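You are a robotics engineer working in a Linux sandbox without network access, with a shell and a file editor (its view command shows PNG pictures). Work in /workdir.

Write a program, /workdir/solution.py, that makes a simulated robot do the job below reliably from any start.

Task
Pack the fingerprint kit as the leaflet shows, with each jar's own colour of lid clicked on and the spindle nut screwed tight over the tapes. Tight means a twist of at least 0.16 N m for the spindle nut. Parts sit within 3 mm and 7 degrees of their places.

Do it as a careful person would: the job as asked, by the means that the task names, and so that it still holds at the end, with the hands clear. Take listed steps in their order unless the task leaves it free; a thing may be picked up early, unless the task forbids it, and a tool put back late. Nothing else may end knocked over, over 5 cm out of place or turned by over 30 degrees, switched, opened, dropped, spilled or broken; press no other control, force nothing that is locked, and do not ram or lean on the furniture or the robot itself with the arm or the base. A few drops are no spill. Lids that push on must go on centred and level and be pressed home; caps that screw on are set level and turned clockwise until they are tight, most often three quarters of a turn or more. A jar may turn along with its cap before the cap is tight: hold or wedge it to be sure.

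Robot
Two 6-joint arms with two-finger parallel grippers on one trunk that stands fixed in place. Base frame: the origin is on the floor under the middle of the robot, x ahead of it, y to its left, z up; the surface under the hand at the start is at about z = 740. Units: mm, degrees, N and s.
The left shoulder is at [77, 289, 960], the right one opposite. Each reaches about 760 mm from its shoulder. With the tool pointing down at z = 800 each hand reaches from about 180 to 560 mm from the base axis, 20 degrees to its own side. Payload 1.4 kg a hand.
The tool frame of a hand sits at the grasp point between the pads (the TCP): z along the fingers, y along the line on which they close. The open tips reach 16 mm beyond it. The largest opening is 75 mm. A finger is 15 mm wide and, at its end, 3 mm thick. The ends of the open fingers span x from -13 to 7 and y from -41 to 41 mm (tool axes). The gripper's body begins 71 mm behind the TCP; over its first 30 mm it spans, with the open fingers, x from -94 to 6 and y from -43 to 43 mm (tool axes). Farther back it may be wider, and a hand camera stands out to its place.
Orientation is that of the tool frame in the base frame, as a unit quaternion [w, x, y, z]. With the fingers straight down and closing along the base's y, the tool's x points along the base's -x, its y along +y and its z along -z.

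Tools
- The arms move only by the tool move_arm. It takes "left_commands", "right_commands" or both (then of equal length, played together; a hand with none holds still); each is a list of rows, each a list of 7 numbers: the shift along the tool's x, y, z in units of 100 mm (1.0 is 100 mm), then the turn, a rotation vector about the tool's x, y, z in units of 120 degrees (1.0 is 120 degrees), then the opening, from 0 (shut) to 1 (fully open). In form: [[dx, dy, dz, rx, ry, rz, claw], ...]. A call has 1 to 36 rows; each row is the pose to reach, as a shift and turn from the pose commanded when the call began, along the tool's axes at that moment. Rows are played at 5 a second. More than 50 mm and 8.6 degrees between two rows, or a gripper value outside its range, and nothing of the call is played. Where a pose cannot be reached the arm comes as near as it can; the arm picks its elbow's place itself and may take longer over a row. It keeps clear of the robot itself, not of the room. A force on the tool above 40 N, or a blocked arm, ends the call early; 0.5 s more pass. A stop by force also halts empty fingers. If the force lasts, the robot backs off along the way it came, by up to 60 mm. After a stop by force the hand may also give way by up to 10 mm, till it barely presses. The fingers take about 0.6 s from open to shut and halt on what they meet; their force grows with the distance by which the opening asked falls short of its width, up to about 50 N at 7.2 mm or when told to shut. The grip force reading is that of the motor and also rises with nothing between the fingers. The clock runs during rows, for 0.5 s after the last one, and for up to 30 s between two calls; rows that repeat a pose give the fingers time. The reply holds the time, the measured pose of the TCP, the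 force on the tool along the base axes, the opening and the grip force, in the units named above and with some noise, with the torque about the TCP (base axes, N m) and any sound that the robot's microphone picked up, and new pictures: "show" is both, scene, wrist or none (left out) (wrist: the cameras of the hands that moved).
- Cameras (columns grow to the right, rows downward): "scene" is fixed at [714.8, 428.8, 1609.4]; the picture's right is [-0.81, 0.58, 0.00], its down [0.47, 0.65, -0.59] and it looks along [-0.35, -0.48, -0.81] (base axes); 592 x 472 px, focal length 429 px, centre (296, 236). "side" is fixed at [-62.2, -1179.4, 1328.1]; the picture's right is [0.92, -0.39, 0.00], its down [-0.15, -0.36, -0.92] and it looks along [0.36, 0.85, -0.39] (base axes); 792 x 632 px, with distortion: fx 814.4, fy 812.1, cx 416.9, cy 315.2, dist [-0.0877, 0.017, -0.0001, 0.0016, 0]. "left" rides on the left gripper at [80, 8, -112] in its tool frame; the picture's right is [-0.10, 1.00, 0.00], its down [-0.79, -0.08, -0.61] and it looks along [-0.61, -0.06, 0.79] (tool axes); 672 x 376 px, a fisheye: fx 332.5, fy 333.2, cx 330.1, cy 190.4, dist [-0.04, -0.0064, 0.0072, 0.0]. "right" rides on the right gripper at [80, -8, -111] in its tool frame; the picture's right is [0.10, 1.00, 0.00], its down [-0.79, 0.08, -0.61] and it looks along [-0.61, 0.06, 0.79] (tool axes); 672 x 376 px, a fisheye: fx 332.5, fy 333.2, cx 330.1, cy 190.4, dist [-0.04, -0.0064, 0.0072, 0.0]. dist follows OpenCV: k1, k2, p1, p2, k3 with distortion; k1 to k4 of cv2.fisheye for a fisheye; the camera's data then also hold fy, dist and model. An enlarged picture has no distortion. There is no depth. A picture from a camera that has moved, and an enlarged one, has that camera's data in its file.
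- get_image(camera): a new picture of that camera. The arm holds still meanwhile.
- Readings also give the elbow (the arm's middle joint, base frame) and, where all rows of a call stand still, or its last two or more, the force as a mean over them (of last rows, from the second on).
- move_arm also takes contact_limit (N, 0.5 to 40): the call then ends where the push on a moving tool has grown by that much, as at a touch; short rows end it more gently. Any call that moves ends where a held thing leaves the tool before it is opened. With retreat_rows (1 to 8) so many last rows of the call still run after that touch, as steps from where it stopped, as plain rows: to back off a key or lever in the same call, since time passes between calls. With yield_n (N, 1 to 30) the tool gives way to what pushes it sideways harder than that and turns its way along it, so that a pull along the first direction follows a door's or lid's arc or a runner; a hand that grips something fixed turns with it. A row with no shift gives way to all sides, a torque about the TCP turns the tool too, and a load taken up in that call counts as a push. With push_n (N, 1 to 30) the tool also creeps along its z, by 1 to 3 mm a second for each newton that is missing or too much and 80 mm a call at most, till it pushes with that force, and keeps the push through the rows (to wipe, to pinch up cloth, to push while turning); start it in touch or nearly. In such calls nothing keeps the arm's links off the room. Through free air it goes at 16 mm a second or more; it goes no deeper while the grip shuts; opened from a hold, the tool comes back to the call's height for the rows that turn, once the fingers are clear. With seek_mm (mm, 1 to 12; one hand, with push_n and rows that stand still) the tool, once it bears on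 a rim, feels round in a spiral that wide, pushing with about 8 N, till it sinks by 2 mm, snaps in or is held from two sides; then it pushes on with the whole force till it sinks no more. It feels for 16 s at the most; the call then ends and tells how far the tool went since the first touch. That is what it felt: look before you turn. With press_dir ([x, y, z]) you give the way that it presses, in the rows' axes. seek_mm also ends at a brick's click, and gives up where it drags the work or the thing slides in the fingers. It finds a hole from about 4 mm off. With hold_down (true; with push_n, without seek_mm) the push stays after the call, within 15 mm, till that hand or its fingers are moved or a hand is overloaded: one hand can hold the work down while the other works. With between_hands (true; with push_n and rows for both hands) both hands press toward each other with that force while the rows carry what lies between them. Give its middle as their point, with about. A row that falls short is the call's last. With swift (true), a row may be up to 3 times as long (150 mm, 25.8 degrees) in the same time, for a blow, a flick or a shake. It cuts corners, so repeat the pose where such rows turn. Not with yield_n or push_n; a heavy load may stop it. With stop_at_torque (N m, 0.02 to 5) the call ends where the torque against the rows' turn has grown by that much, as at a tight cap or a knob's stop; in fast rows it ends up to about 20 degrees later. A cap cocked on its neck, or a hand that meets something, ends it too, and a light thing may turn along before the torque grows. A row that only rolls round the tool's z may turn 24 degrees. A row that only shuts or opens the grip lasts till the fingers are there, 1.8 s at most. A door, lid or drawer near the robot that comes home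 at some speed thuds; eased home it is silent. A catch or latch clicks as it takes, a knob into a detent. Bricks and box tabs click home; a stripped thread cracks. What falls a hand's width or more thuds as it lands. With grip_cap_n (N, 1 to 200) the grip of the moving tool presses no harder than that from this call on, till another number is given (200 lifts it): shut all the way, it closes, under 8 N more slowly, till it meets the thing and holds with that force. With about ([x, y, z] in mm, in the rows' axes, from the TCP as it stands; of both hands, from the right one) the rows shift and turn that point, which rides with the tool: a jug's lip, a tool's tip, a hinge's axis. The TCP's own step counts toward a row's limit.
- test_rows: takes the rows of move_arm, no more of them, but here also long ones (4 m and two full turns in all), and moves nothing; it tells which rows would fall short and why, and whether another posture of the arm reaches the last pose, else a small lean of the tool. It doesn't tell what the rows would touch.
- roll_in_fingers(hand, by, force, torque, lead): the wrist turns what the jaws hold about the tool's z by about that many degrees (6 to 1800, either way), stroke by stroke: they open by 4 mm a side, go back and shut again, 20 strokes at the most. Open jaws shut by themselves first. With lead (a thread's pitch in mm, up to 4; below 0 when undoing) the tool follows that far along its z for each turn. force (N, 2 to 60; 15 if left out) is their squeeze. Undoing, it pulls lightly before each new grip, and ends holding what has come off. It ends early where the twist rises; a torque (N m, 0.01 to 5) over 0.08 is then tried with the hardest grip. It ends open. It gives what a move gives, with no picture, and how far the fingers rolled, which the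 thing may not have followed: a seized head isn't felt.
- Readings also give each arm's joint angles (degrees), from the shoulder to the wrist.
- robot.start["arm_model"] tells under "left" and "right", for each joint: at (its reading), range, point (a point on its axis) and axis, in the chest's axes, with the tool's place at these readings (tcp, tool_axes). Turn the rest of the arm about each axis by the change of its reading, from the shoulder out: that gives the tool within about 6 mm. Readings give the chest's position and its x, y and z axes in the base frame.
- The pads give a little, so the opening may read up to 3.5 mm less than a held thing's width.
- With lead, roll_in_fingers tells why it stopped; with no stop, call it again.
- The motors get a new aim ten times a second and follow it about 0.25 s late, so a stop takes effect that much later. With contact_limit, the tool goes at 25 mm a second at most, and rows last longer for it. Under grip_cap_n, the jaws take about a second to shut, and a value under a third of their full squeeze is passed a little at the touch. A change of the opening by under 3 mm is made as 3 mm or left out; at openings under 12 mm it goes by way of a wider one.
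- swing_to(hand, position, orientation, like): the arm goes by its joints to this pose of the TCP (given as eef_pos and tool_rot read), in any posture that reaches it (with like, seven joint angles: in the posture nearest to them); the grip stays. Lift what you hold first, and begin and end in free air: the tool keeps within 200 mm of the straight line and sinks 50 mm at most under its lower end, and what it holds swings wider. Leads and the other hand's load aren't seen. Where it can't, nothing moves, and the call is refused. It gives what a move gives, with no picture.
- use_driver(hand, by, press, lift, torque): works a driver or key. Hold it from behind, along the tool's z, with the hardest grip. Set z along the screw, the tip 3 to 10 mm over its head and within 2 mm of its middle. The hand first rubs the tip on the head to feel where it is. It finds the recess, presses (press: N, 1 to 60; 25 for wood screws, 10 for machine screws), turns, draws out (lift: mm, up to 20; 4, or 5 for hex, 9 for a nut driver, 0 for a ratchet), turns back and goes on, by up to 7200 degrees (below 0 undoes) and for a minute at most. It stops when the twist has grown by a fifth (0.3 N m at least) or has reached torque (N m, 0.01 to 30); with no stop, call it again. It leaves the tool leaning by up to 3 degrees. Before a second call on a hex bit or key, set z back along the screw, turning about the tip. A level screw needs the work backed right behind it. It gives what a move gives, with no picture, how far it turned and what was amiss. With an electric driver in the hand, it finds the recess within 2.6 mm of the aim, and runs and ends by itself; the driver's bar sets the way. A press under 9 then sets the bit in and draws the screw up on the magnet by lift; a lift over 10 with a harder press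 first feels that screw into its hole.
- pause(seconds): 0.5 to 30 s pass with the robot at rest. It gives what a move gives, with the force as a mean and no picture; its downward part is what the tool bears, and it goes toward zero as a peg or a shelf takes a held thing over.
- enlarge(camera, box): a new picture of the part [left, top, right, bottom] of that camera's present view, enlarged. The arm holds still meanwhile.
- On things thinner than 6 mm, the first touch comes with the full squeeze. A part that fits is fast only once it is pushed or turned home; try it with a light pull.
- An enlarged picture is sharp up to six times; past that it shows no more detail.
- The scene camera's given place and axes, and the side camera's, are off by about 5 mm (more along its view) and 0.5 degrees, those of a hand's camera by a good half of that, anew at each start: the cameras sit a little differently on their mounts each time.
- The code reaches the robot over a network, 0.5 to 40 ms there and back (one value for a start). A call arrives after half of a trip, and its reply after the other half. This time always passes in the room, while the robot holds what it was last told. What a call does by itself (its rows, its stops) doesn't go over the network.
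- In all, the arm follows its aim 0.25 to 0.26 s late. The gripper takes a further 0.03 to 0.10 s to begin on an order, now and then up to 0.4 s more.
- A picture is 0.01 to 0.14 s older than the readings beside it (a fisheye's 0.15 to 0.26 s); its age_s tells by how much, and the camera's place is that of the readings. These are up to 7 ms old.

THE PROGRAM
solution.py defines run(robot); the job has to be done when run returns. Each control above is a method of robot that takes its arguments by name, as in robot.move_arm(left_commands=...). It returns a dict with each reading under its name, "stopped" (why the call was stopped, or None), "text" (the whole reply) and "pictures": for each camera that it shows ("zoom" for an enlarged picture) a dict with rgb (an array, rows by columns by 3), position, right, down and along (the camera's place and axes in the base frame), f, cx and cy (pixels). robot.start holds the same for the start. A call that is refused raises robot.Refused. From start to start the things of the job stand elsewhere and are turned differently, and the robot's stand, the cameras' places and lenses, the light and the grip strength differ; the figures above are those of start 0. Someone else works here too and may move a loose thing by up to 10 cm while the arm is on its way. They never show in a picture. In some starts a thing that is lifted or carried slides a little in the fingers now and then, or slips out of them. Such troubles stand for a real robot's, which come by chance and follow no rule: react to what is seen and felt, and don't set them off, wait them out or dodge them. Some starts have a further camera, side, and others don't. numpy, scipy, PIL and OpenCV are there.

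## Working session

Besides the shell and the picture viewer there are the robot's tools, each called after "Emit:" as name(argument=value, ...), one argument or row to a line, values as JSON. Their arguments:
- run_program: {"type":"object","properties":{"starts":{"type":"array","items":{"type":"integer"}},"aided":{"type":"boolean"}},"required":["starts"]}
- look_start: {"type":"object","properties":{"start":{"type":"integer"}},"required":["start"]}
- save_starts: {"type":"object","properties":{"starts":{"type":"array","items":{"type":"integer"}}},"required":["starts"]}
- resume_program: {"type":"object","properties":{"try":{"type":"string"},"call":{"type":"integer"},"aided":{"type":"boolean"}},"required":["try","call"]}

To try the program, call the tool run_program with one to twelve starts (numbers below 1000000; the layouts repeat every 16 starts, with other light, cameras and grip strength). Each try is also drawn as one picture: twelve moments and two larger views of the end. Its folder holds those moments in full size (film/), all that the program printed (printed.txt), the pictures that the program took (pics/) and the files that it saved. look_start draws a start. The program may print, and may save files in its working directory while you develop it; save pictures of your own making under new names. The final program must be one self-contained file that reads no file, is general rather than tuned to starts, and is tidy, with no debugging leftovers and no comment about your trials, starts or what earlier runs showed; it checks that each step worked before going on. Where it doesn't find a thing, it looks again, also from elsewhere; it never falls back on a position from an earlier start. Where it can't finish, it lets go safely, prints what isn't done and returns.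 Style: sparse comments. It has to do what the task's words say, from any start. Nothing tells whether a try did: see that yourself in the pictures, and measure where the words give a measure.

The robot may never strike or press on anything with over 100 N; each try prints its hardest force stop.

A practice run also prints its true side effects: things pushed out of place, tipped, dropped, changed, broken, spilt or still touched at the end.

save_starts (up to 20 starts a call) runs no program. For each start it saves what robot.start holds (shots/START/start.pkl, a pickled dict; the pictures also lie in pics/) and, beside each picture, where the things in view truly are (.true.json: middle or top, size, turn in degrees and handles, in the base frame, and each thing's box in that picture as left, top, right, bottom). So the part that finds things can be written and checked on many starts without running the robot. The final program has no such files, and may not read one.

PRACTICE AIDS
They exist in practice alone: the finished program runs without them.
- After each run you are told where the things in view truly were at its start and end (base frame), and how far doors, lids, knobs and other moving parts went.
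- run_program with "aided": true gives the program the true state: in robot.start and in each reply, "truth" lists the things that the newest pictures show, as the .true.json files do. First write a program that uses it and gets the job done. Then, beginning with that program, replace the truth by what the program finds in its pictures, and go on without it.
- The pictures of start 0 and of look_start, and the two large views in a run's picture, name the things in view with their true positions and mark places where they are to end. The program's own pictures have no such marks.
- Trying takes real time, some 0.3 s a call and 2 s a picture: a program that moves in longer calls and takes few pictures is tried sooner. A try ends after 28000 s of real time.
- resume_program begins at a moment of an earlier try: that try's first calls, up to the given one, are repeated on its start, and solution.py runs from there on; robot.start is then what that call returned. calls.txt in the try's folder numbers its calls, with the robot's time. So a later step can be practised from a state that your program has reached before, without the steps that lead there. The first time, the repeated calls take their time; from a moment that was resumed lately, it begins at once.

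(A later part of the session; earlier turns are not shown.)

```bash
cd /workdir && cat src/d_arm.py
```

```text
from c2_detect import *
#MAIN


# ---------------------------------------------------------------- the arms

FRICTION = np.array([0.04, 0.3, 0.15, 0.55, 0.4, 0.45])
STIFFNESS = np.array([5.2, 6.1, 4.5, 0.38, 0.18, 0.16])
BACKLASH = np.array([0.137, 0.055, 0.015, 0.08, 0.04, 0.04])
SAG = np.array([0, 0.035, 0.045, 0.3, 0.6, 0])
WANDER = np.array([0.05, 0.06, 0.06, 0.09, 0.09, 0.09])
FOOTING = np.array([0, 0, -3, 0, -1.0, 0])
PARKED = np.array([-35, -35, 115, 70, 90, 0], float)
OPEN = 75.0
PAD = np.array([-0.5, 0, 11])
BODY = Solids([(pose(), FURNITURE.solids[1:])])
FINGER = np.array([  # spheres: x, z, radius
    (5, 14.5, 1.5), (-0.5, 14.5, 1.5), (-6, 10, 2), (5, 8, 2), (-12, 4, 2.3), (4.5, 1, 2.5), (-4, 2, 2.5), (-19, -3, 2.8),
    (4, -7, 3.2), (-8, -8, 3), (-25, -11, 3.5), (3.5, -15, 4), (-10, -17, 4), (-33, -21, 5), (2, -24, 5.5), (-15, -27, 6),
    (-42, -31, 7), (0, -35, 8), (-20, -38, 8.5), (-55, -42, 8), (-3, -48, 11), (-25, -52, 11), (-48, -52, 10), (-68, -49, 9),
    (-86, -51, 9)])
HAND = np.vstack([grid(range(-84, 0, 20), (-33, -11, 11, 33), [-70], [11]), grid([-44], [0], (-100, -130, -160), [30]),
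                  (-85, 0, -95, 18), grid(range(0, 70, 15), [0], [-120], [9]),
                  moved(pose((85, 0, -115)) @ spin(Y, -37), grid(*[(-5.5, 5.5)] * 3, [7]))])
LIMBS = {1: grid([0], [0], range(135, 270, 65), [42]), 2: np.c_[between((0, 0, 30), (245, 0, 60), 5), np.full(5, 36)],
         3: np.array([(0, 0, 0, 38), (50, 0, -74, 38), (78, 0, -74, 34)])}


def reachable(q):
    if not np.isfinite(q).all():
        raise Failure('a pose is out of reach')
    return q


def limb_spheres(side, q):
    frames = links(side, q)
    return np.concatenate([moved(frames[i], spheres) for i, spheres in LIMBS.items()], -2)


def hand_spheres(side, opening):
    x, z, radius = FINGER.T
    hand = HAND + np.outer(HAND[:, 0] >= 0, [0, 8 * side, 0, 0])
    return np.vstack([np.c_[x, sign * (opening / 2 + radius), z, radius] for sign in (1, -1)] + [hand])


class Arm:
    """Moves one arm, and learns how its true pose differs from what its motors read."""

    def __init__(self, robot, belief, name):
        self.robot, self.belief, self.name, self.side = robot, belief, name, SIDES[name]
        self.errors = belief.add(np.r_[0.8, 0.7, 0.7, 3.5, 3, 3, 0.02 + BACKLASH / 4, 0.03 + SAG / 4])
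        self.wander = belief.add(WANDER)
        self.base = belief.add([13, 7, 4, 0.3, 0.5, 0.5])
        self.mount = belief.add([3, 3, 3, 0.3, 0.3, 0.3])
        self.leads = np.array([-FRICTION, FRICTION])
        self.play, self.q, self.opening, self.load, self.heard = np.zeros(6), None, OPEN, None, ''
        self.snags = []  # tool poses near which something went wrong
        self.read(robot.start)
        self.command = forward(self.side, self.q)
        self.picture = Picture(robot.start['pictures'][name])
        self.eye = inverse(self.command) @ self.picture.nominal

    def read(self, reply, path=()):
        get = lambda key: np.array(reply[f'{self.name}_{key}'])
        q = get('joint angles')[[0, 1, 3, 4, 5, 6]]
        T, turn = forward(self.side, q), Rotation.from_quat(np.roll(get('tool_rot'), -1))
        miss = np.r_[get('eef_pos') - T[:3, 3], (turn * Rotation.from_matrix(T[:3, :3].T)).as_rotvec(degrees=True)]
        rates = jacobian(self.side, q) * np.repeat([np.pi / 180, 1], 3)[:, None]
        q = q + np.linalg.solve(rates.T @ rates + np.eye(6), rates.T @ miss)
        if self.q is not None:
            steps = np.diff(np.vstack([self.q, *path, q]), axis=0)
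            for step in steps:
                self.play = self.play_after(step)
            self.belief.fade(self.wander, np.exp(-abs(steps).sum(0) / 10 - abs(steps).sum() / 100), WANDER)
        self.q, self.width = q, float(get('gripper_width'))
        self.force, self.torque = get('force'), get('ft_torque')
        self.heard += str(reply.get('heard') or '')
        self.clock = reply['clock']  #DBG

    def play_after(self, step):
        return np.clip(self.play + step / 0.15, -1, 1)

    def offsets(self, x, q):
        """True joint angles less their readings: zero errors, play, sag, and a shift of the arm's foot that fades at full stretch."""
        *frames, tool = links(self.side, q)
        reach = np.hypot(*np.moveaxis(np.array(frames + [tool])[..., :2, 3] - shoulder(self.side)[:2], -1, 0))
        hand = (reach[4] + reach[6]) / 2
        weight = np.stack([0 * hand, 11 * reach[2] + 9 * reach[3] + 13 * hand - 33 * reach[1],
                           9 * (reach[3] - reach[2]) + 13 * (hand - reach[2]), 12 * (hand - reach[3]),
                           700 * np.cos(np.radians(q[..., 4])), 0 * hand], -1) / 1000
        zero, play, sag = np.split(x[..., self.errors], 3, -1)
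        nudge = pose(shoulder(self.side)) @ from_twist(0.01 * (FOOTING + x[..., self.base])) @ pose(-shoulder(self.side))
        shift = 100 * (backward(self.side, nudge @ tool) - q)
        shift *= 8.6 / np.maximum(abs(shift).max(-1, keepdims=True), 8.6)
        return zero + (play - BACKLASH) * self.play_after(q - self.q) + (sag + SAG) * weight + shift + x[..., self.wander]

    def locate(self, x, q=None):
        q = self.q if q is None else q
        return forward(self.side, q + self.offsets(x, q))

    def camera(self, x, picture):
        return self.locate(x) @ self.eye @ from_twist(x[..., self.mount])

    @property
    def pose(self):
        return self.locate(self.belief.mean)

    def solids(self, whole=True):
        """What hides things from a camera; the hand's own sees only the fingers."""
        groups = [(self.pose, finger_shape(self.width).solids)]
        if whole:
            limbs = limb_spheres(self.side, backward(self.side, self.pose))
            spheres = np.vstack([limbs, moved(self.pose, hand_spheres(self.side, 0)[-17:])])
            groups.append((pose(), np.c_[spheres[:, [0, 1, 2, 3, 3, 3]], np.ones(len(spheres))]))
        return groups

    def solve(self, T):
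        """The readings at which the tool truly has these poses."""
        q = true = backward(self.side, T)
        for _ in range(7):
            q = true - self.offsets(self.belief.mean, q)
        return q

    def leeway(self, q):
        """Room to the joint limits and to the robot's body; the robot enforces both on its readings."""
        spheres = moved(forward(self.side, q), hand_spheres(self.side, 90))
        spheres[..., -8:, 3] += 15  # the camera
        return np.minimum(slack(q), (BODY.distance(spheres[..., :3], 60) - spheres[..., 3]).min(-1) - 4)

    def send(self, path, opening=None, hold=0, **options):
        """Plays one row for each set of joint angles; returns why the arm stopped short, if it did."""
        self.opening = self.opening if opening is None else float(np.clip(opening, 0, OPEN))
        path = reachable(np.vstack([path] + [path[-1]] * hold))
        for part in np.array_split(path, (len(path) + 35) // 36):
            poses = forward(self.side, part)
            rows = np.c_[to_twist(inverse(self.command) @ poses) / np.repeat([100, 120], 3), np.full(len(part), self.opening / OPEN)]
            reply = self.robot.move_arm(**{f'{self.name}_commands': rows.tolist()}, **options)
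            extra = {k: v for k, v in reply.items() if v and not k.startswith(('left', 'right', 'chest', 'clock', 'pictures', 'text'))}; lines = [l for l in reply['text'].split('\n') if not l.startswith(('left_', 'right_', 'chest', 'clock')) and 'joints allow' not in l]  #DBG
            if extra or lines: log('    REPLY', extra, lines)  #DBG
            if reply['stopped'] or 'out of reach' in reply['text']:
                self.read(reply)
                self.command = forward(self.side, self.q)
                return reply['stopped'] or 'out of reach'
            self.read(reply, part[:-hold - 3])
            self.command = poses[-1]
        return ''

    @property
    def aim(self):
        return backward(self.side, self.command)

    def sync(self):
        """Gives the last command anew, since a stop of either arm shifts the commands of both."""
        position, turn = self.command[:3, 3], np.roll(Rotation.from_matrix(self.command[:3, :3]).as_quat(), 1)
        with suppress(self.robot.Refused):
            self.read(self.robot.swing_to(hand=self.name, position=position.tolist(), orientation=turn.tolist(),
                                          like=np.insert(self.aim, 2, 0).tolist()))
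            return  #DBG
        log('    SYNC REFUSED')  #DBG

    def follow(self, *legs, speed=1.0, **options):
        """Runs through legs of joint angles, easing in and out, and leading each joint by its friction at the end."""
        rows = self.aim[None]
        for leg in legs:
            path = reachable(np.vstack([rows[-1], leg]))
            path = np.vstack([np.linspace(a, b, 8, endpoint=False) for a, b in zip(path, path[1:])] + [path[-1]])
            poses = forward(self.side, path)
            steps = to_twist(inverse(poses[:-1]) @ poses[1:])
            clock = np.r_[0, np.cumsum(np.maximum(norm(steps[:, :3], axis=1) / 44, norm(steps[:, 3:], axis=1) / 7.2) / speed + 1e-6)]
            moments = easing(int(clock[-1]) + 3) * clock[-1]
            rows = np.vstack([rows, np.array([np.interp(moments, clock, joint) for joint in path.T]).T])
        rows[-1] += self.lead(rows[-1] - rows[-3])
        return self.send(rows[1:], **options)

    def slide(self, T, point=np.zeros(3), step=12, hold=2, **options):
        """A straight move that brings a point of the tool to its place; wrist joints that are nearly right stay put."""
        start, goal = self.pose, reachable(self.solve(T))
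        still = abs(goal - self.q) < [0, 0, 0, 0, 0.6, 0.6]
        near = self.locate(self.belief.mean, np.where(still, self.q, goal))
        way = to_twist(inverse(start) @ pose(locus(T, point) - locus(near, point)) @ near)
        count = int(max(norm(way[:3]), 5 * norm(way[3:])) / step) + 3
        path = self.solve(start @ from_twist(np.outer(easing(count), way)))
        self.goal = np.where(still, self.q, path[-1])
        return self.send(path + np.where(still, self.aim - path[-1], self.lead(path[-1] - self.q)), hold=hold, **options)

    def lead(self, change):
        share = np.clip(change / 0.06, -1, 1)
        return self.leads.mean(0) + share * (self.leads[1] - self.leads[0]) / 2

    def lower(self, T, point=np.zeros(3), tolerance=np.inf):
        """Comes down to a pose in free air, anew if it lands too far aside, and learns how far the joints trail."""
        for attempt in range(5):
            if attempt:
                self.slide(raised(T, 8), point, hold=0)
                self.sync()
            start = self.q
            if self.slide(T, point):
                raise Failure('the arm was stopped on its way down')
            miss = locus(self.pose, point) - locus(T, point)
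            for j in np.flatnonzero((abs(self.goal - start) > 0.4) & (miss[2] < 1.8)):
                self.leads[int(self.goal[j] > start[j]), j] += 0.25 * np.clip(self.goal[j] - self.q[j], -0.6, 0.6)
            log('    lower', miss, 'dq', self.goal - start, 'err', self.goal - self.q)  #DBG
            if norm(miss * [1, 1, 0.4]) < tolerance + 0.2 * attempt:
                return
        if norm(miss) > 4:
            raise Failure('the hand does not get to its place')

    def bear(self, force=np.zeros(3), torque=np.zeros(3), point=np.zeros(3), rows=1, **options):
        """Aims each joint beyond its reading by as much as gives this force and torque at a point of the tool."""
        rates = jacobian(self.side, backward(self.side, self.pose))
        effort = rates.T @ np.r_[force / 1000, torque + np.cross(self.pose[:3, :3] @ point, force) / 1000]
        return self.send(np.linspace(self.aim, self.q + effort / STIFFNESS, rows + 1)[1:], **options)

    def rise(self, height):
        """Goes straight up, as far as the arm reaches."""
        poses = raised(self.pose, np.arange(height, 0, -5))
        usable = self.leeway(self.solve(poses)) > min(0, self.leeway(self.q)) - 1
        if usable.any():
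            self.slide(poses[usable.argmax()])

    def creep(self, rows, force, **options):
        """Goes down by up to 3 mm a row, or till it bears on something. Rows that stand still don't scatter the aim."""
        self.send(self.aim[None], hold=rows - 1, push_n=force, press_dir=(-self.command[2, :3]).tolist(), **options)
        self.command = forward(self.side, self.q)

    def twist(self, poses, torque):
        """Turns through the poses; returns whether the torque ended that early."""
        path = self.solve(poses)
        return 'torque' in self.send(path + self.lead(path[-1] - path[-2]), hold=1, stop_at_torque=torque)

    def squeeze(self, force):
        self.send(self.aim[None], 0, hold=2, grip_cap_n=force)

    def open(self, opening):
        self.send(self.aim[None], opening, hold=2)
```

```bash
cd /workdir && cat src/e_world.py src/f_survey.py
```

```text
from d_arm import *
#MAIN


# ---------------------------------------------------------------- the kit

Grip = namedtuple('Grip', 'width tips heading')  # height of the fingertips over the foot; heading None: any
Kind = namedtuple('Kind', 'shape patch foot entry squeeze grips')  # foot: its height at the start; entry: the way into its seat
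DEPTH = 22
JARS = Kind(JAR, ((20.5, 20.5), 0, 44), 0, DEPTH, 35, [Grip(42, 25, None)])
LIDS = Kind(LID, ((22.4, 22.4), 0, 15), 0, 10, 50, [Grip(44.8, 2.5, None)])
CARDS = Kind(CARD, ((8, 28), 14, 66, False), 8, DEPTH, 18, [Grip(56, 44, 0), Grip(16, 42, 90)])
INKS = CARDS._replace(shape=INK)
TAPES = Kind(TAPE, ((27, 27), 0, 24), 0, 50, 25, [Grip(54, 5, None)])
NUTS = Kind(NUT, ((18, 18), 0, 18), 0, 12, 25, [Grip(36, 4, None), Grip(36, 9, None)])
TORCHES = Kind(TORCH, ((12.5, 12.5), 0, 84), 0, DEPTH, 35, [Grip(28.8, 64, None)])
LOUPES = Kind(LOUPE, ((19, 19), 0, 40), 0, DEPTH, 30, [Grip(35, 29, None)])
BRUSHES = Kind(BRUSH, ((6, 6), 20, 82), 6, DEPTH, 15, [Grip(24, 112, None)])
WANDS = Kind(WAND, ((8, 8), 82, 102), 6, DEPTH, 35, [Grip(15.8, 80, None)])
KIT = [  # in the leaflet's order: name, kind, colour, place of the foot on the caddy, what it rests on
    ('black jar', JARS, BLACK, (-125, -40, -DEPTH), None),
    ('white jar', JARS, WHITE, (-60, -40, -DEPTH), None),
    ('red jar', JARS, RED, (5, -40, -DEPTH), None),
    ('black lid', LIDS, BLACK, (-125, -40, 36 - DEPTH), 'black jar'),
    ('white lid', LIDS, WHITE, (-60, -40, 36 - DEPTH), 'white jar'),
    ('red lid', LIDS, RED, (5, -40, 36 - DEPTH), 'red jar'),
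    ('white cards', CARDS, WHITE, (66, -40, -DEPTH), None),
    ('black cards', CARDS, BLACK, (104, -40, -DEPTH), None),
    ('ink box', INKS, BLUE, (142, -40, -DEPTH), None),
    ('lower tape', TAPES, YELLOW, (125, 40, 0), None),
    ('upper tape', TAPES._replace(entry=26), YELLOW, (125, 40, 24), 'lower tape'),
    ('spindle nut', NUTS, BLACK, (125, 40, 50), 'upper tape'),
    ('torch', TORCHES, PURPLE, (-5, 42, -DEPTH), None),
    ('loupe', LOUPES, BRASS, (53, 42, -DEPTH), None),
    ('outer brush', BRUSHES, ORANGE, (-140, 42, -DEPTH), None),
    ('inner brush', BRUSHES, ORANGE, (-98, 42, -DEPTH), None),
    ('wand', WANDS, BLACK, (-56, 42, -DEPTH), None)]


class Thing:
    def __init__(self, belief, name, shape, patch=None):
        self.belief, self.name, self.shape, self.patch = belief, name, shape, patch
        self.block = belief.add(np.ones(6))
        self.base = self.pivot = self.parent = None

    def put(self, T, sigma, parent=None):
        """The uncertainty is about the thing's foot in the parent's axes or, in a hand, about the pads in upright axes."""
        local = T if parent is None else inverse(parent.pose) @ T
        up = local[:3, 2]
        self.pivot = pose(PAD, np.c_[np.cross(Y, up), Y, up]) if isinstance(parent, Arm) else pose(local[:3, 3])
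        self.base, self.parent = inverse(self.pivot) @ local, parent
        self.belief.fade(self.block, 0, sigma)

    def local(self, x):
        return self.pivot @ from_twist(x[..., self.block]) @ self.base

    def locate(self, x):
        return self.local(x) if self.parent is None else self.parent.locate(x) @ self.local(x)

    @property
    def pose(self):
        return self.locate(self.belief.mean)

    @property
    def known(self):
        return self.base is not None


class Part(Thing):
    def __init__(self, belief, name, kind, colour, seat, support):
        super().__init__(belief, name, kind.shape, Patch(colour, *kind.patch))
        self.kind, self.seat, self.support = kind, pose(seat), support
        self.is_round, self.done = kind.grips[0].heading is None, False
        self.origin, self.last, self.denied = None, None, []

    def lose(self):
        self.last, self.base = self.pose[:3, 3], None

    def deny(self, reason):
        self.lose()
        self.denied.append(self.last)
        raise Failure(reason)

    def stand(self, T, spread):
        lean = 1.0 if self.kind.foot else 0.05
        self.put(T, [spread, spread, 0.1 + lean / 3, lean, lean, 0.01 if self.is_round else spread])


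class FixedCamera:
    def __init__(self, belief, name, picture):
        self.name, self.picture = name, picture
        self.block = belief.add([7, 7, 7, 0.5, 0.5, 0.5])

    def camera(self, x, picture):
        place = picture.nominal[:3, 3]
        return pose(place) @ from_twist(x[..., self.block]) @ pose(-place) @ picture.nominal


class World:
    """What is known of the things on the table, kept up to date from the cameras."""

    def __init__(self, robot):
        self.robot, self.belief = robot, Belief()
        self.arms = [Arm(robot, self.belief, name) for name in SIDES]
        pictures = robot.start['pictures']
        self.cameras = [FixedCamera(self.belief, name, Picture(pictures[name])) for name in ('scene', 'side') if name in pictures]
        self.caddy = Thing(self.belief, 'caddy', CADDY, Patch(GREEN, (170, 80), TABLE - DECK, 0, False))
        self.leaflet = Thing(self.belief, 'leaflet', LEAFLET, Patch(GREEN, (1, 73), 11, 80, False))
        self.racks = [Thing(self.belief, 'brush rack', BRUSH_RACK), Thing(self.belief, 'card rack', CARD_RACK)]
        self.parts = {row[0]: Part(self.belief, *row) for row in KIT}

    def things(self, *left_out):
        things = [self.caddy, *self.parts.values(), *self.racks, self.leaflet]
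        return [thing for thing in things if thing.known and thing not in left_out]

    def robot_solids(self, source):
        return [(pose(2 * (X + Z)), FURNITURE.solids[1:])] + [group for arm in self.arms for group in arm.solids(whole=arm is not source)]

    def view(self, source, picture):
        return View(picture, source.camera(self.belief.mean, picture), Solids(self.robot_solids(source)))

    def fit(self, source, picture, thing, blinds):
        relative = lambda x: inverse(source.camera(x, picture)) @ thing.locate(x)
        to_camera = inverse(source.camera(self.belief.mean, picture))
        # The line where a part enters the caddy looks like its foot, so the deck hides a little more than it does.
        groups = blinds + [(raised(other.pose, 2.5 * (other is self.caddy)), other.shape.cores) for other in self.things(thing)]
        fit = Fit(picture, thing.shape, *self.belief.predict(relative), Solids([(to_camera @ T, rows) for T, rows in groups]))
        share, count = (0.55, 60) if thing is self.caddy else (0.36 if isinstance(source, Arm) else 0.6, 20)
        agrees = fit.share > share + 0.03 * fit.surprise and fit.surprise < 9
        fit.good, fit.amiss = agrees and fit.count >= count, not agrees and fit.size >= count
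        log('     ', source.name, thing.name, 'ok' if fit.good else 'NO', 'share', fit.share, 'n', fit.count, 'of', fit.size, 'sur', fit.surprise, to_twist(inverse(fit.guess) @ fit.pose)) if fit.count and not getattr(self, 'quiet', 0) else 0  #DBG
        return fit, relative

    def observe(self, source, picture, things, doubts={}):
        """Fits each thing to the picture and learns from it; a doubt is a way in which it may have shifted meanwhile."""
        blinds, fits, belief = self.robot_solids(source), {}, self.belief
        for thing in things:
            if isinstance(thing.parent, Arm) and thing in doubts: self.dump(source.name, thing.name, picture.nominal, name='h%03d.pkl' % (self.shots + 1))  #DBG
            fit, relative = self.fit(source, picture, thing, blinds)
            merit = lambda other, weight=50 / max(fit.size, 30): weight * other.score - other.surprise ** 2 / 2
            before = belief.mean, belief.cov
            options = [(merit(fit) + 4, fit, before)]
            for block, shift, sigma in doubts.get(thing, ()) if fit.share < 0.8 or fit.surprise > 4 else ():
                belief.mean, belief.cov = (value.copy() for value in before)
                belief.mean[block] += shift
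                belief.loosen(block, sigma)
                self.quiet = True  #DBG
                other, _ = self.fit(source, picture, thing, blinds)
                self.quiet = False  #DBG
                options += [(merit(other), other, (belief.mean, belief.cov))] * int(other.good)
            _, fit, (belief.mean, belief.cov) = max(options, key=lambda option: option[0])
            if fit is not options[0][1]: log('    DOUBT', thing.name, source.name, 'share', options[0][1].share, fit.share, 'merit', options[0][0], _, to_twist(inverse(options[0][1].guess) @ fit.pose))  #DBG
            if fit.good:
                self.belief.update(relative, fit.pose, fit.information, fit.pull)
            fits[thing] = fit
            if fit.good and isinstance(source, Arm): pickle.dump(dict(arm=source.name, q=source.q, play=source.play, load=source.load and source.load.name, thing=thing.name, held=thing.parent is source, pose=fit.pose, info=fit.information, pull=fit.pull, nominal=picture.nominal, t=float(source.clock), share=fit.share, count=fit.count, shot=getattr(self, 'shots', 0) + 1), open('fits.pkl', 'ab'))  #DBG
            self.draw(picture, fit)  #DBG
        self.save(source, picture)  #DBG
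        return fits

    def draw(self, picture, fit):  #DBG
        if not hasattr(picture, 'drawn'): picture.drawn = cv2.resize((255 * (picture.rgb[:, :, ::-1] / 255) ** 0.7).astype(np.uint8), None, fx=1.5, fy=1.5, interpolation=cv2.INTER_CUBIC)  #DBG
        if fit.count:  #DBG
            for (u, v), hit in zip(picture.project(apply(fit.pose, fit.rows[:, 0])) * 1.5 + 0.25, fit.hits): cv2.circle(picture.drawn, (int(u * 4), int(v * 4)), 3, ((0, 255, 0) if fit.good else (255, 255, 0)) if hit else (0, 0, 255), -1, cv2.LINE_AA, 2)  #DBG
    def dump(self, *args, name=None):  #DBG
        file = name or 'd%03d.pkl' % self.shots  #DBG
        robots = [self.robot] + [a.robot for a in self.arms]; self.robot = self.arms[0].robot = self.arms[1].robot = None  #DBG
        def state(o): return {k: v for k, v in vars(o).items() if isinstance(v, (np.ndarray, float, bool, int, type(None)))}  #DBG
        things = [self.caddy, *self.parts.values(), *self.racks, self.leaflet]  #DBG
        name = lambda o: o and o.name  #DBG
        pickle.dump(dict(args=args, belief=state(self.belief), world=state(self), arms=[(state(a), name(a.load)) for a in self.arms], things=[(state(t), name(t.parent)) for t in things]), open(file, 'wb'))  #DBG
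        self.robot, self.arms[0].robot, self.arms[1].robot = robots  #DBG
    def restore(self, file):  #DBG
        d = pickle.load(open(file, 'rb')); things = [self.caddy, *self.parts.values(), *self.racks, self.leaflet]; by = {o.name: o for o in things + self.arms}  #DBG
        vars(self.belief).update(d['belief']); vars(self).update({k: v for k, v in d['world'].items() if k != 'robot'})  #DBG
        for a, (st, load) in zip(self.arms, d['arms']): st.pop('robot', 0); vars(a).update(st); a.load = by.get(load)  #DBG
        for t, (st, parent) in zip(things, d['things']): vars(t).update(st); t.parent = by.get(parent)  #DBG
        return d['args']  #DBG
    def save(self, source, picture):  #DBG
        self.shots = getattr(self, 'shots', 0) + 1  #DBG
        log('   shot', self.shots, 't', max(float(a.clock) for a in self.arms))  #DBG
        if hasattr(picture, 'drawn'): cv2.imwrite('s%03d.jpg' % self.shots, picture.drawn, [cv2.IMWRITE_JPEG_QUALITY, 85])  #DBG

    def near(self, point, radius):
        things = sorted(self.things(self.caddy, self.leaflet), key=lambda thing: norm(thing.pose[:2, 3] - point[:2]))
        return [self.caddy] * self.caddy.known + [thing for thing in things if norm(thing.pose[:2, 3] - point[:2]) < radius]

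    def snap(self, source):
        reply = self.robot.get_image(camera=source.name); self.truth = np.array(reply.get('truth') or [], object); return Picture(reply['pictures'][source.name])  #DBG
        return Picture(self.robot.get_image(camera=source.name)['pictures'][source.name])

    def zoom(self, source, point, size):
        """An enlarged picture, so many mm wide, around a point; None if the camera doesn't show it."""
        place = source.camera(self.belief.mean, source.picture)
        local = apply(inverse(place), point[None])
        centre = source.picture.project(local)[0]
        if local[0, 2] < 20 or not source.picture.holds(centre):
            return None
        half = np.minimum(max(size * source.picture.focal[0] / norm(local), source.picture.size[0] / 6), source.picture.size) / 2
        centre = np.clip(centre, half, source.picture.size - half)
        box = [int(value) for value in (*(centre - half), *(centre + half))]
        return Picture(self.robot.enlarge(camera=source.name, box=box)['pictures']['zoom'])

    def look(self, arm, part, doubts):
        """What the hand's camera shows near the tool."""
        arm.picture = self.snap(arm)
        doubts = {part: [(part.block, *doubt) for doubt in doubts], self.caddy: [(arm.wander, 0, 5 * WANDER)]}
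        return self.observe(arm, arm.picture, self.near(arm.pose[:3, 3], 130), doubts)

    def misses(self, arm, part, fit):
        """Whether edges and colour in the hand's last picture speak against the part being at its place."""
        if fit.size < 20 or fit.good and fit.share > 0.45:
            return False
        colour = part.patch.match([self.view(arm, arm.picture)], part.pose[None])[0]
        log('  colour', colour, 'share', fit.share, fit.size)  #DBG
        return fit.share + max(colour, 0) / 2 < 0.55

    def watch(self, part, doubts):
        """What the fixed cameras show near a part."""
        point, doubts = locus(part.pose, 25 * Z), {part: [(part.block, *doubt) for doubt in doubts]}
        shots = [(camera, self.zoom(camera, point, 220)) for camera in self.cameras]
        return [self.observe(camera, picture, self.near(point, 130), doubts) for camera, picture in shots if picture]

    def check_mount(self, arm, picture):
        relative = lambda x: inverse(arm.camera(x, picture)) @ arm.locate(x)
        fit = Fit(picture, finger_shape(arm.width), *self.belief.predict(relative), Solids([]))
        if fit.share > 0.6: pickle.dump(dict(arm=arm.name, q=arm.q, play=arm.play, thing='fingers', pose=fit.pose, info=fit.information, pull=fit.pull, nominal=picture.nominal, t=float(arm.clock)), open('fits.pkl', 'ab'))  #DBG
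        if fit.share > 0.6:
            self.belief.update(relative, fit.pose, 0.3 * fit.information, 0.3 * fit.pull)
from e_world import *
#MAIN


# ---------------------------------------------------------------- the survey

LOOKOUTS = [((250, 330, 965), 0, 0), ((290, 130, 965), -20, 0), ((330, 30, 940), -45, 30), ((370, 90, 935), -110, -15),
            ((430, 170, 945), 60, 0), ((480, 320, 945), 0, 8), ((420, 450, 945), -75, 0), ((280, 480, 965), 10, 0)]
WHOLE = (WORK_LOW, WORK_HIGH)


def around(point, radius):
    return np.maximum(point[:2] - radius, WORK_LOW), np.minimum(point[:2] + radius, WORK_HIGH)


class Surveyor(World):
    surveys = 0

    def park(self, arm):
        if abs(arm.q - PARKED).max() > 5:
            arm.sync()
            arm.follow([PARKED], hold=1)

    def tour(self, arm):
        arm.sync()
        for position, heading, pitch in LOOKOUTS:
            q = arm.solve(tool_pose(np.multiply(position, [1, arm.side, 1]), heading * arm.side + (0, 20, -20)[self.surveys % 3], pitch))
            if np.isfinite(q).all():
                arm.follow([np.clip(q, JOINT_LOW, JOINT_HIGH)], hold=2, opening=OPEN)
                yield self.snap(arm)
        self.park(arm)

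    def fixed_shots(self):
        shots = [(camera, self.snap(camera)) for camera in self.cameras]
        shots += [(camera, self.zoom(camera, np.array([450, 280 * side, 760]), 700)) for camera in self.cameras for side in (1, -1)]
        return [(camera, picture) for camera, picture in shots if picture]

    def find_caddy(self, shots):
        views = [self.view(*shot) for shot in shots]
        guesses = self.caddy.patch.search(views, pose(DECK * Z), range(0, 180, 12), *WHOLE, Solids([]))
        best, before = (0, None), self.caddy.pose if self.caddy.known else None
        for T in [T @ spin(Z, flip) for _, T in guesses for flip in (0, 180)]:
            for source, picture in shots:
                self.caddy.put(T, [14, 14, 0.2, 0.01, 0.01, 5])
                fit, relative = self.fit(source, picture, self.caddy, self.robot_solids(source))
                if fit.good and fit.count * fit.share ** 2 > best[0]:
                    best = fit.count * fit.share ** 2, T, fit, relative
        self.caddy.base = None
        if best[0] > 120:
            _, T, fit, relative = best
            self.caddy.put(T, [100, 100, 0.2, 0.01, 0.01, 30])
            self.belief.update(relative, fit.pose, fit.information, fit.pull)
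        elif before is not None:
            self.caddy.put(before, [3, 3, 0.2, 0.01, 0.01, 1])
        log('caddy', best[0], self.caddy.known and self.caddy.pose[:3, 3], before is not None and before[:3, 3])  #DBG
        return best[0] > 120

    def check_caddy(self, shots):
        doubts = {self.caddy: [(self.caddy.block, 0, [6, 6, 0, 0, 0, 3])]}
        fits = (self.observe(*shot, [self.caddy], doubts)[self.caddy] for shot in shots)
        return self.caddy.known and any(fit.good and fit.share > 0.75 for fit in fits) or self.find_caddy(shots)

    def survey(self):
        """Looks the table over with all cameras, which also calibrates them, and finds what isn't known yet."""
        for arm in self.arms:
            self.park(arm)
        shots = self.fixed_shots()
        found = self.check_caddy(shots)
        for arm in self.arms:
            found = found or any(self.check_caddy([(arm, picture)]) for picture in self.tour(arm))
            self.park(arm)
        if not found:
            raise Failure('the caddy is not to be seen')
        views = []
        for source, picture in shots:
            self.observe(source, picture, [self.caddy])
            views.append(self.view(source, picture))
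        for arm in self.arms:
            for picture in self.tour(arm):
                self.check_mount(arm, picture)
                self.observe(arm, picture, self.things(self.leaflet))
                views.append(self.view(arm, picture))
        self.surveys += 1
        self.find_all(views, shots)
        for source, picture in shots:
            self.observe(source, picture, self.things())

    def taken(self):
        groups = [(thing.pose, thing.shape.solids) for thing in self.things(*self.racks)]
        if self.leaflet.known:
            groups.append((self.leaflet.pose, Shape().solid((150, 101, 100), (165, 225, 200)).solids))
        return Solids(groups)

    def find_all(self, views, shots):
        if not self.leaflet.known:
            rest = pose((TABLE + 3) * Z) @ spin(Y, 30)
            score, T = self.leaflet.patch.search(views, rest, range(-30, 31, 10), (500, -400), (900, 250), self.taken())[0]
            log('leaflet', score, T[:3, 3], yaw_of(T))  #DBG
            self.leaflet.put(T, [6, 6, 1, 0.3, 1, 5])
            for source, picture in shots:
                self.observe(source, picture, [self.leaflet])
            log('leaflet', self.leaflet.pose[:3, 3], yaw_of(self.leaflet.pose))  #DBG
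        for view in views:
            view.cover(Solids([(self.leaflet.pose, LEAFLET.solids[:1] + [0, 0, 0, 3, 8, 5, 0])]))
        spots = grid(range(220, 700, 30), range(-450, 451, 30), [TABLE])
        names, weights = np.moveaxis([view.colours(spots[:, None] + 45 * circle(8)) for view in views], 1, 0)
        self.tabletop = spots[((weights * (names <= GLARE)).sum(0) > 0.5 * weights.sum(0)).all(1)]
        loose = [part for part in self.parts.values() if not part.done]
        gone = [part for part in loose if not part.known or part.patch.match(views, part.pose[None])[0] < 0.15]
        log('gone', [part.name for part in gone])  #DBG
        for part in loose:
            doubles = not part.kind.foot and any(part.patch.colour == other.patch.colour for other in gone)
            if part.known and (part in gone or doubles):
                part.lose()
        self.find(views, {part: around(part.last, 140) for part in loose if not part.known and part.last is not None}, 0.3)
        self.find(views, {part: WHOLE for part in loose if not part.known and part.kind not in (WANDS, CARDS)})
        for rack, kinds in zip(self.racks, ((BRUSHES, WANDS), (CARDS, INKS))):
            self.find_row(views, rack, [part for part in loose if part.kind in kinds], gone)

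    def find_row(self, views, rack, members, gone):
        """Seeks the faint members of a rack beside the plain ones; the row shows how the rack and its cards are turned."""
        feet = [part.pose[:3, 3] for part in members if part.known]
        self.find(views, {part: around(np.mean(feet, 0), 130) if feet else WHOLE for part in members if not part.known})
        row = [part for part in members if part.known and part.origin is None]
        if len(row) == 3 and any(part in gone for part in row):
            feet = np.array([part.pose[:2, 3] for part in row])
            along = np.linalg.svd(feet - feet.mean(0))[2][0]
            rack.put(pose([*feet.mean(0), TABLE]) @ spin(Z, np.degrees(np.arctan2(*along[::-1]))), [3, 3, 0.1, 0.05, 0.05, 3])
        for part in row:
            if part in gone and rack.known:
                part.stand(pose(part.pose[:3, 3], rack.pose[:3, :3]), 3)

    def find(self, views, regions, least=0.22):
        """Seeks each part in its region. Things of one colour match each other's places too, so these are shared out jointly."""
        parts, taken, matches = list(regions), self.taken(), []
        for i, part in enumerate(parts):
            yaws = [0] if part.is_round else range(0, 180, 20)
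            for score, T in part.patch.search(views, pose((TABLE + part.kind.foot) * Z), yaws, *regions[part], taken):
                score -= 0.1 * sum(norm(T[:2, 3] - spot[:2]) < 15 for spot in part.denied)
                if score > least and all(norm(T[:2, 3] - other.pose[:2, 3]) > 30 for other in self.parts.values() if other.known):
                    matches.append((score, i, T))
        spots, table, poses = [], np.zeros((len(parts), len(matches))), {}
        for score, i, T in sorted(matches, key=lambda match: -match[0]):
            j = next((j for j, spot in enumerate(spots) if norm(T[:2, 3] - spot) < 30), len(spots))
            spots += [T[:2, 3]] * (j == len(spots))
            table[i, j], poses[i, j] = max((table[i, j], poses.get((i, j))), (score ** 2, T), key=lambda entry: entry[0])
        for i, j in zip(*linear_sum_assignment(table, maximize=True)):
            if table[i, j]:
                parts[i].stand(poses[i, j], 3)
                log('found', parts[i].name, table[i, j] ** 0.5, poses[i, j][:2, 3], yaw_of(poses[i, j]), 'next', np.sort(np.delete(table[i], j))[-2:] ** 0.5)  #DBG
```

```bash
cd /workdir && cat src/g_plan.py
```

```text
from f_survey import *
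#MAIN


# ---------------------------------------------------------------- planning

PITCHES = np.r_[-30:30:5, 30:61:1.25]
SPARE = 12
Plan = namedtuple('Plan', 'cost arm grip grasp site')


def grasps(grip):
    """Tool poses in a part's frame, by pitch and heading."""
    headings = np.arange(0, 360, 12.0) if grip.heading is None else grip.heading + np.array([0.0, 180])
    turns = tool_pose(np.zeros(3), headings, PITCHES[:, None]) @ pose(-PAD)
    tips = moved(turns, np.insert(FINGER[:2], 1, 0, axis=1))
    return raised(turns, grip.tips - (tips[..., 2] - tips[..., 3]).min(-1))


def hover_height(part, grip):
    return part.shape.spheres[:, 2].max() - grip.tips + 30


def heading_of(T):
    return np.degrees(np.arctan2(-T[0, 1], T[1, 1]))


def arc(side, start, end):
    """Tool poses that swing about the shoulder and keep what is held upright."""
    ends, leans = [], []
    for T in (start, end):
        x, y, _ = T[:3, 3] - shoulder(side)
        swing = np.degrees(np.arctan2(y, x))
        ends.append([swing, np.hypot(x, y), T[2, 3], swing + wrap(heading_of(T) - swing)])
        leans.append(spin(Z, -heading_of(T)) @ pose(turn=T[:3, :3]))
    share = np.linspace(0, 1, 16)
    swing, radius, height, heading = np.linspace(*ends, len(share)).T
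    position = shoulder(side) * [1, 1, 0] + np.c_[radius * np.cos(np.radians(swing)), radius * np.sin(np.radians(swing)), height]
    return pose(position) @ spin(Z, heading) @ leans[0] @ from_twist(np.outer(share, to_twist(inverse(leans[0]) @ leans[1])))


class Planner(Surveyor):
    venture = None  # the arm that travelled last, and its goal

    def obstacles(self, arm, *left_out):
        other = next(other for other in self.arms if other is not arm)
        hand = moved(forward(other.side, PARKED), hand_spheres(other.side, OPEN))
        low, high = hand[:, :3].min(0) - 20, hand[:, :3].max(0) + 20
        groups = [(pose(), FURNITURE.solids), (pose(), Shape().solid((low + high) / 2, (high - low) / 2).solids)]
        return groups + [(thing.pose, thing.shape.solids) for thing in self.things(*left_out)]

    def gaps(self, arm, poses, spheres, obstacles):
        """How far the spheres that ride on the tool, and those of the limbs, are from the obstacles."""
        spheres = np.concatenate([moved(poses, spheres), limb_spheres(arm.side, backward(arm.side, poses))], -2)
        return obstacles.distance(spheres[..., :3], 80) - spheres[..., 3], norm(spheres[..., :3] - poses[..., None, :3, 3], axis=-1)

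    def rate(self, arm, poses, opening, lift, groups, margin=0):
        """The cost of lowering the hand to each of these poses; infinite where it can't be done."""
        flat = poses.reshape(-1, 4, 4)
        q, above, cost = arm.solve(flat), arm.solve(raised(flat, lift)), np.full(len(flat), np.inf)
        leeway = np.minimum(arm.leeway(q) - 0.5, arm.leeway(above))
        usable, heights = leeway > 0, np.r_[np.linspace(0, lift, 4), lift + 25, lift + 50]
        q, elbow, stack = q[usable], np.minimum(q, above)[usable, 2], raised(flat[usable][:, None], heights)
        if usable.any():
            gaps, far = self.gaps(arm, stack, hand_spheres(arm.side, opening), Solids(groups))
            room = (gaps / (1.5 + 0.04 * far)).min(1)
            strain = (np.maximum(60 - elbow, 0) / 14) ** 2 + (np.maximum(11 - slack(q), 0) / 3) ** 2 + ((q[:, 4] - 90) / 25) ** 2
            strain += (q[:, 5] / 120) ** 2 + (lean_of(flat[usable] @ DOWN) / 30) ** 2 + 10 * np.maximum(margin - leeway[usable], 0)
            for T in arm.snags:
                strain += 8 * np.exp(-((to_twist(inverse(T) @ flat[usable]) / np.repeat([120, 25], 3)) ** 2).sum(1))
            cost[usable] = np.where(room.min(1) > -0.15, strain + 3 * np.maximum(2.5 - room.min(1), 0) ** 2 + np.maximum(2.5 - room, 0).mean(1) * 10, np.inf)
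        return cost.reshape(poses.shape[:-2])

    def rate_grasps(self, part, T, lift):
        """For each arm and grip, the costs of taking or leaving the part at this pose, by pitch and heading."""
        costs = {}
        for arm in self.arms:
            for grip in part.kind.grips:
                palm = moved(grasps(grip), HAND)
                fits = (Solids([(pose(), part.shape.solids)]).distance(palm[..., :3]) - palm[..., 3]).min(-1) > 3
                in_view = arm.picture.holds(arm.picture.project(apply(inverse(grasps(grip) @ arm.eye), -10 * Z[None])[..., 0, :]))
                height = max(lift, hover_height(part, grip))
                cost = self.rate(arm, T @ grasps(grip), grip.width + SPARE, height, self.obstacles(arm, part), margin=2.5)
                costs[arm, grip] = np.where(fits, cost + 4 * part.kind.grips.index(grip) + 3 * ~in_view, np.inf)
        return costs

    def plan(self, part):
        """The best way to take a part to its seat, or else to a free site from which it can be taken there."""
        def join(first, second, extra=0, site=None):
            totals = {key: first[key] + second[key].min(1, keepdims=True) + extra for key in first}
            arm, grip = key = min(totals, key=lambda key: totals[key].min())
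            return Plan(totals[key].min(), arm, grip, grasps(grip).reshape(-1, 4, 4)[totals[key].argmin()], site)

        source = self.rate_grasps(part, part.pose, 0)
        seat = self.rate_grasps(part, self.caddy.pose @ part.seat, part.kind.entry + 25)
        best = join(source, seat)
        log('direct', best.cost)  #DBG
        if best.cost > 20 and part.kind not in (BRUSHES, WANDS):
            for site in self.free_sites(part):
                relay = self.rate_grasps(part, site, 0)
                best = min(best, join(source, relay, join(relay, seat).cost + 8, site), key=lambda plan: plan.cost)
        if not np.isfinite(best.cost):
            raise Failure('no grip reaches it')
        log('plan', part.name, best.cost, best.arm.name, best.grip, 'pitch', np.degrees(np.arcsin(-best.grasp[2, 0])), 'heading', heading_of(part.pose @ best.grasp), 'site', None if best.site is None else best.site[:2, 3], 'q', best.arm.solve(part.pose @ best.grasp))  #DBG
        return best

    def plan_strokes(self, nut):
        """The grasp from which the hand turns the nut farthest with ease, and that angle."""
        options = []
        for (arm, grip), costs in self.rate_grasps(nut, nut.pose, 0).items():
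            for count in range(1, 17):
                costs = np.maximum(costs, np.roll(costs, 1, axis=1))
                grasp = grasps(grip).reshape(-1, 4, 4)[costs.argmin()]
                options.append((Plan(costs.min() + 200 / count, arm, grip, grasp, None), 12.0 * count))
        plan, sweep = min(options, key=lambda option: option[0].cost)
        log('strokes', plan.cost, plan.arm.name, 'pitch', np.degrees(np.arcsin(-plan.grasp[2, 0])), 'heading', heading_of(nut.pose @ plan.grasp), sweep)  #DBG
        if not np.isfinite(plan.cost):
            raise Failure('no grip can turn it')
        return plan, sweep

    def free_sites(self, part):
        solids = Solids([(pose(), FURNITURE.solids[1:])] + [(thing.pose, thing.shape.solids) for thing in self.things(part)])
        room = solids.distance(self.tabletop + 20 * Z, 100)
        reach = np.max([norm(self.tabletop[:, :2] - shoulder(side)[:2], axis=1) for side in (1, -1)], 0)
        merit, sites = np.where(room > 50, room - np.maximum(reach, 450) / 3, -np.inf), []
        while len(sites) < 8 and np.isfinite(merit).any():
            sites.append(self.tabletop[merit.argmax()])
            merit[norm(self.tabletop - sites[-1], axis=1) < 70] = -np.inf
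        return pose(np.reshape(sites, (-1, 3)))

    def travel(self, arm, goal, opening=None):
        """Takes the tool up, across and down to a pose, clear of everything."""
        arm.sync()
        start, load, self.venture = arm.pose, arm.load, (arm, goal)
        spheres = hand_spheres(arm.side, max(arm.width, opening or 0))
        if load:
            spheres = np.vstack([spheres, moved(load.local(self.belief.mean), load.shape.spheres)])
        obstacles, best = Solids(self.obstacles(arm, load)), (-np.inf, None)
        lowest, tilts = min(start[2, 3], goal[2, 3]), [0] if load and load.kind is JARS else [0, 20]
        for tilt, height, radius in grid(tilts, np.arange(lowest, 1120, 25), (800, 540, 440, 360, 280)):
            tops = []
            for T in (start, goal):
                out = (T[:3, 3] - shoulder(arm.side)) * [1, 1, 0]
                tops.append(pose(max(height - T[2, 3], 0) * Z - unit(out) * max(norm(out) - radius, 0)) @ T @ spin(-Y, tilt))
            legs = [arc(arm.side, a, b) for a, b in zip([start, *tops], [*tops, goal])]
            paths = [arm.solve(leg[1:]) for leg in legs]
            if arm.leeway(np.vstack(paths)).min() > min(0, arm.leeway(arm.q)) - 1:
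                gaps = self.gaps(arm, np.array(legs), spheres, obstacles)[0]
                wanted = np.minimum(20, np.array([gaps[0, 0], np.full(gaps.shape[-1], 99), gaps[2, -1]])[:, None] - 2)
                least = np.minimum(wanted, 0.3 * wanted) - 1
                room = ((gaps - least) / (wanted - least)).min()
                if room > best[0]:
                    best = room, [path for path, leg in zip(paths, legs) if norm(leg[0] - leg[-1]) > 0.01]
                if room >= 1:
                    break
        log('  travel', arm.name, goal[:3, 3], 'via', tilt, height, radius, 'room', best[0])  #DBG
        if best[0] < 0.4: self.dump(arm.name, goal, opening)  #DBG
        if best[0] < 0:
            raise Failure('the way there is blocked')
        if arm.follow(*best[1], opening=opening, hold=2, speed=0.8 if load else 1):
            raise Failure('the arm was stopped on its way')

    def park(self, arm):
        if self.leaflet.known and arm.pose[2, 3] < 925:
            self.travel(arm, arm.locate(self.belief.mean, PARKED))
        super().park(arm)
```

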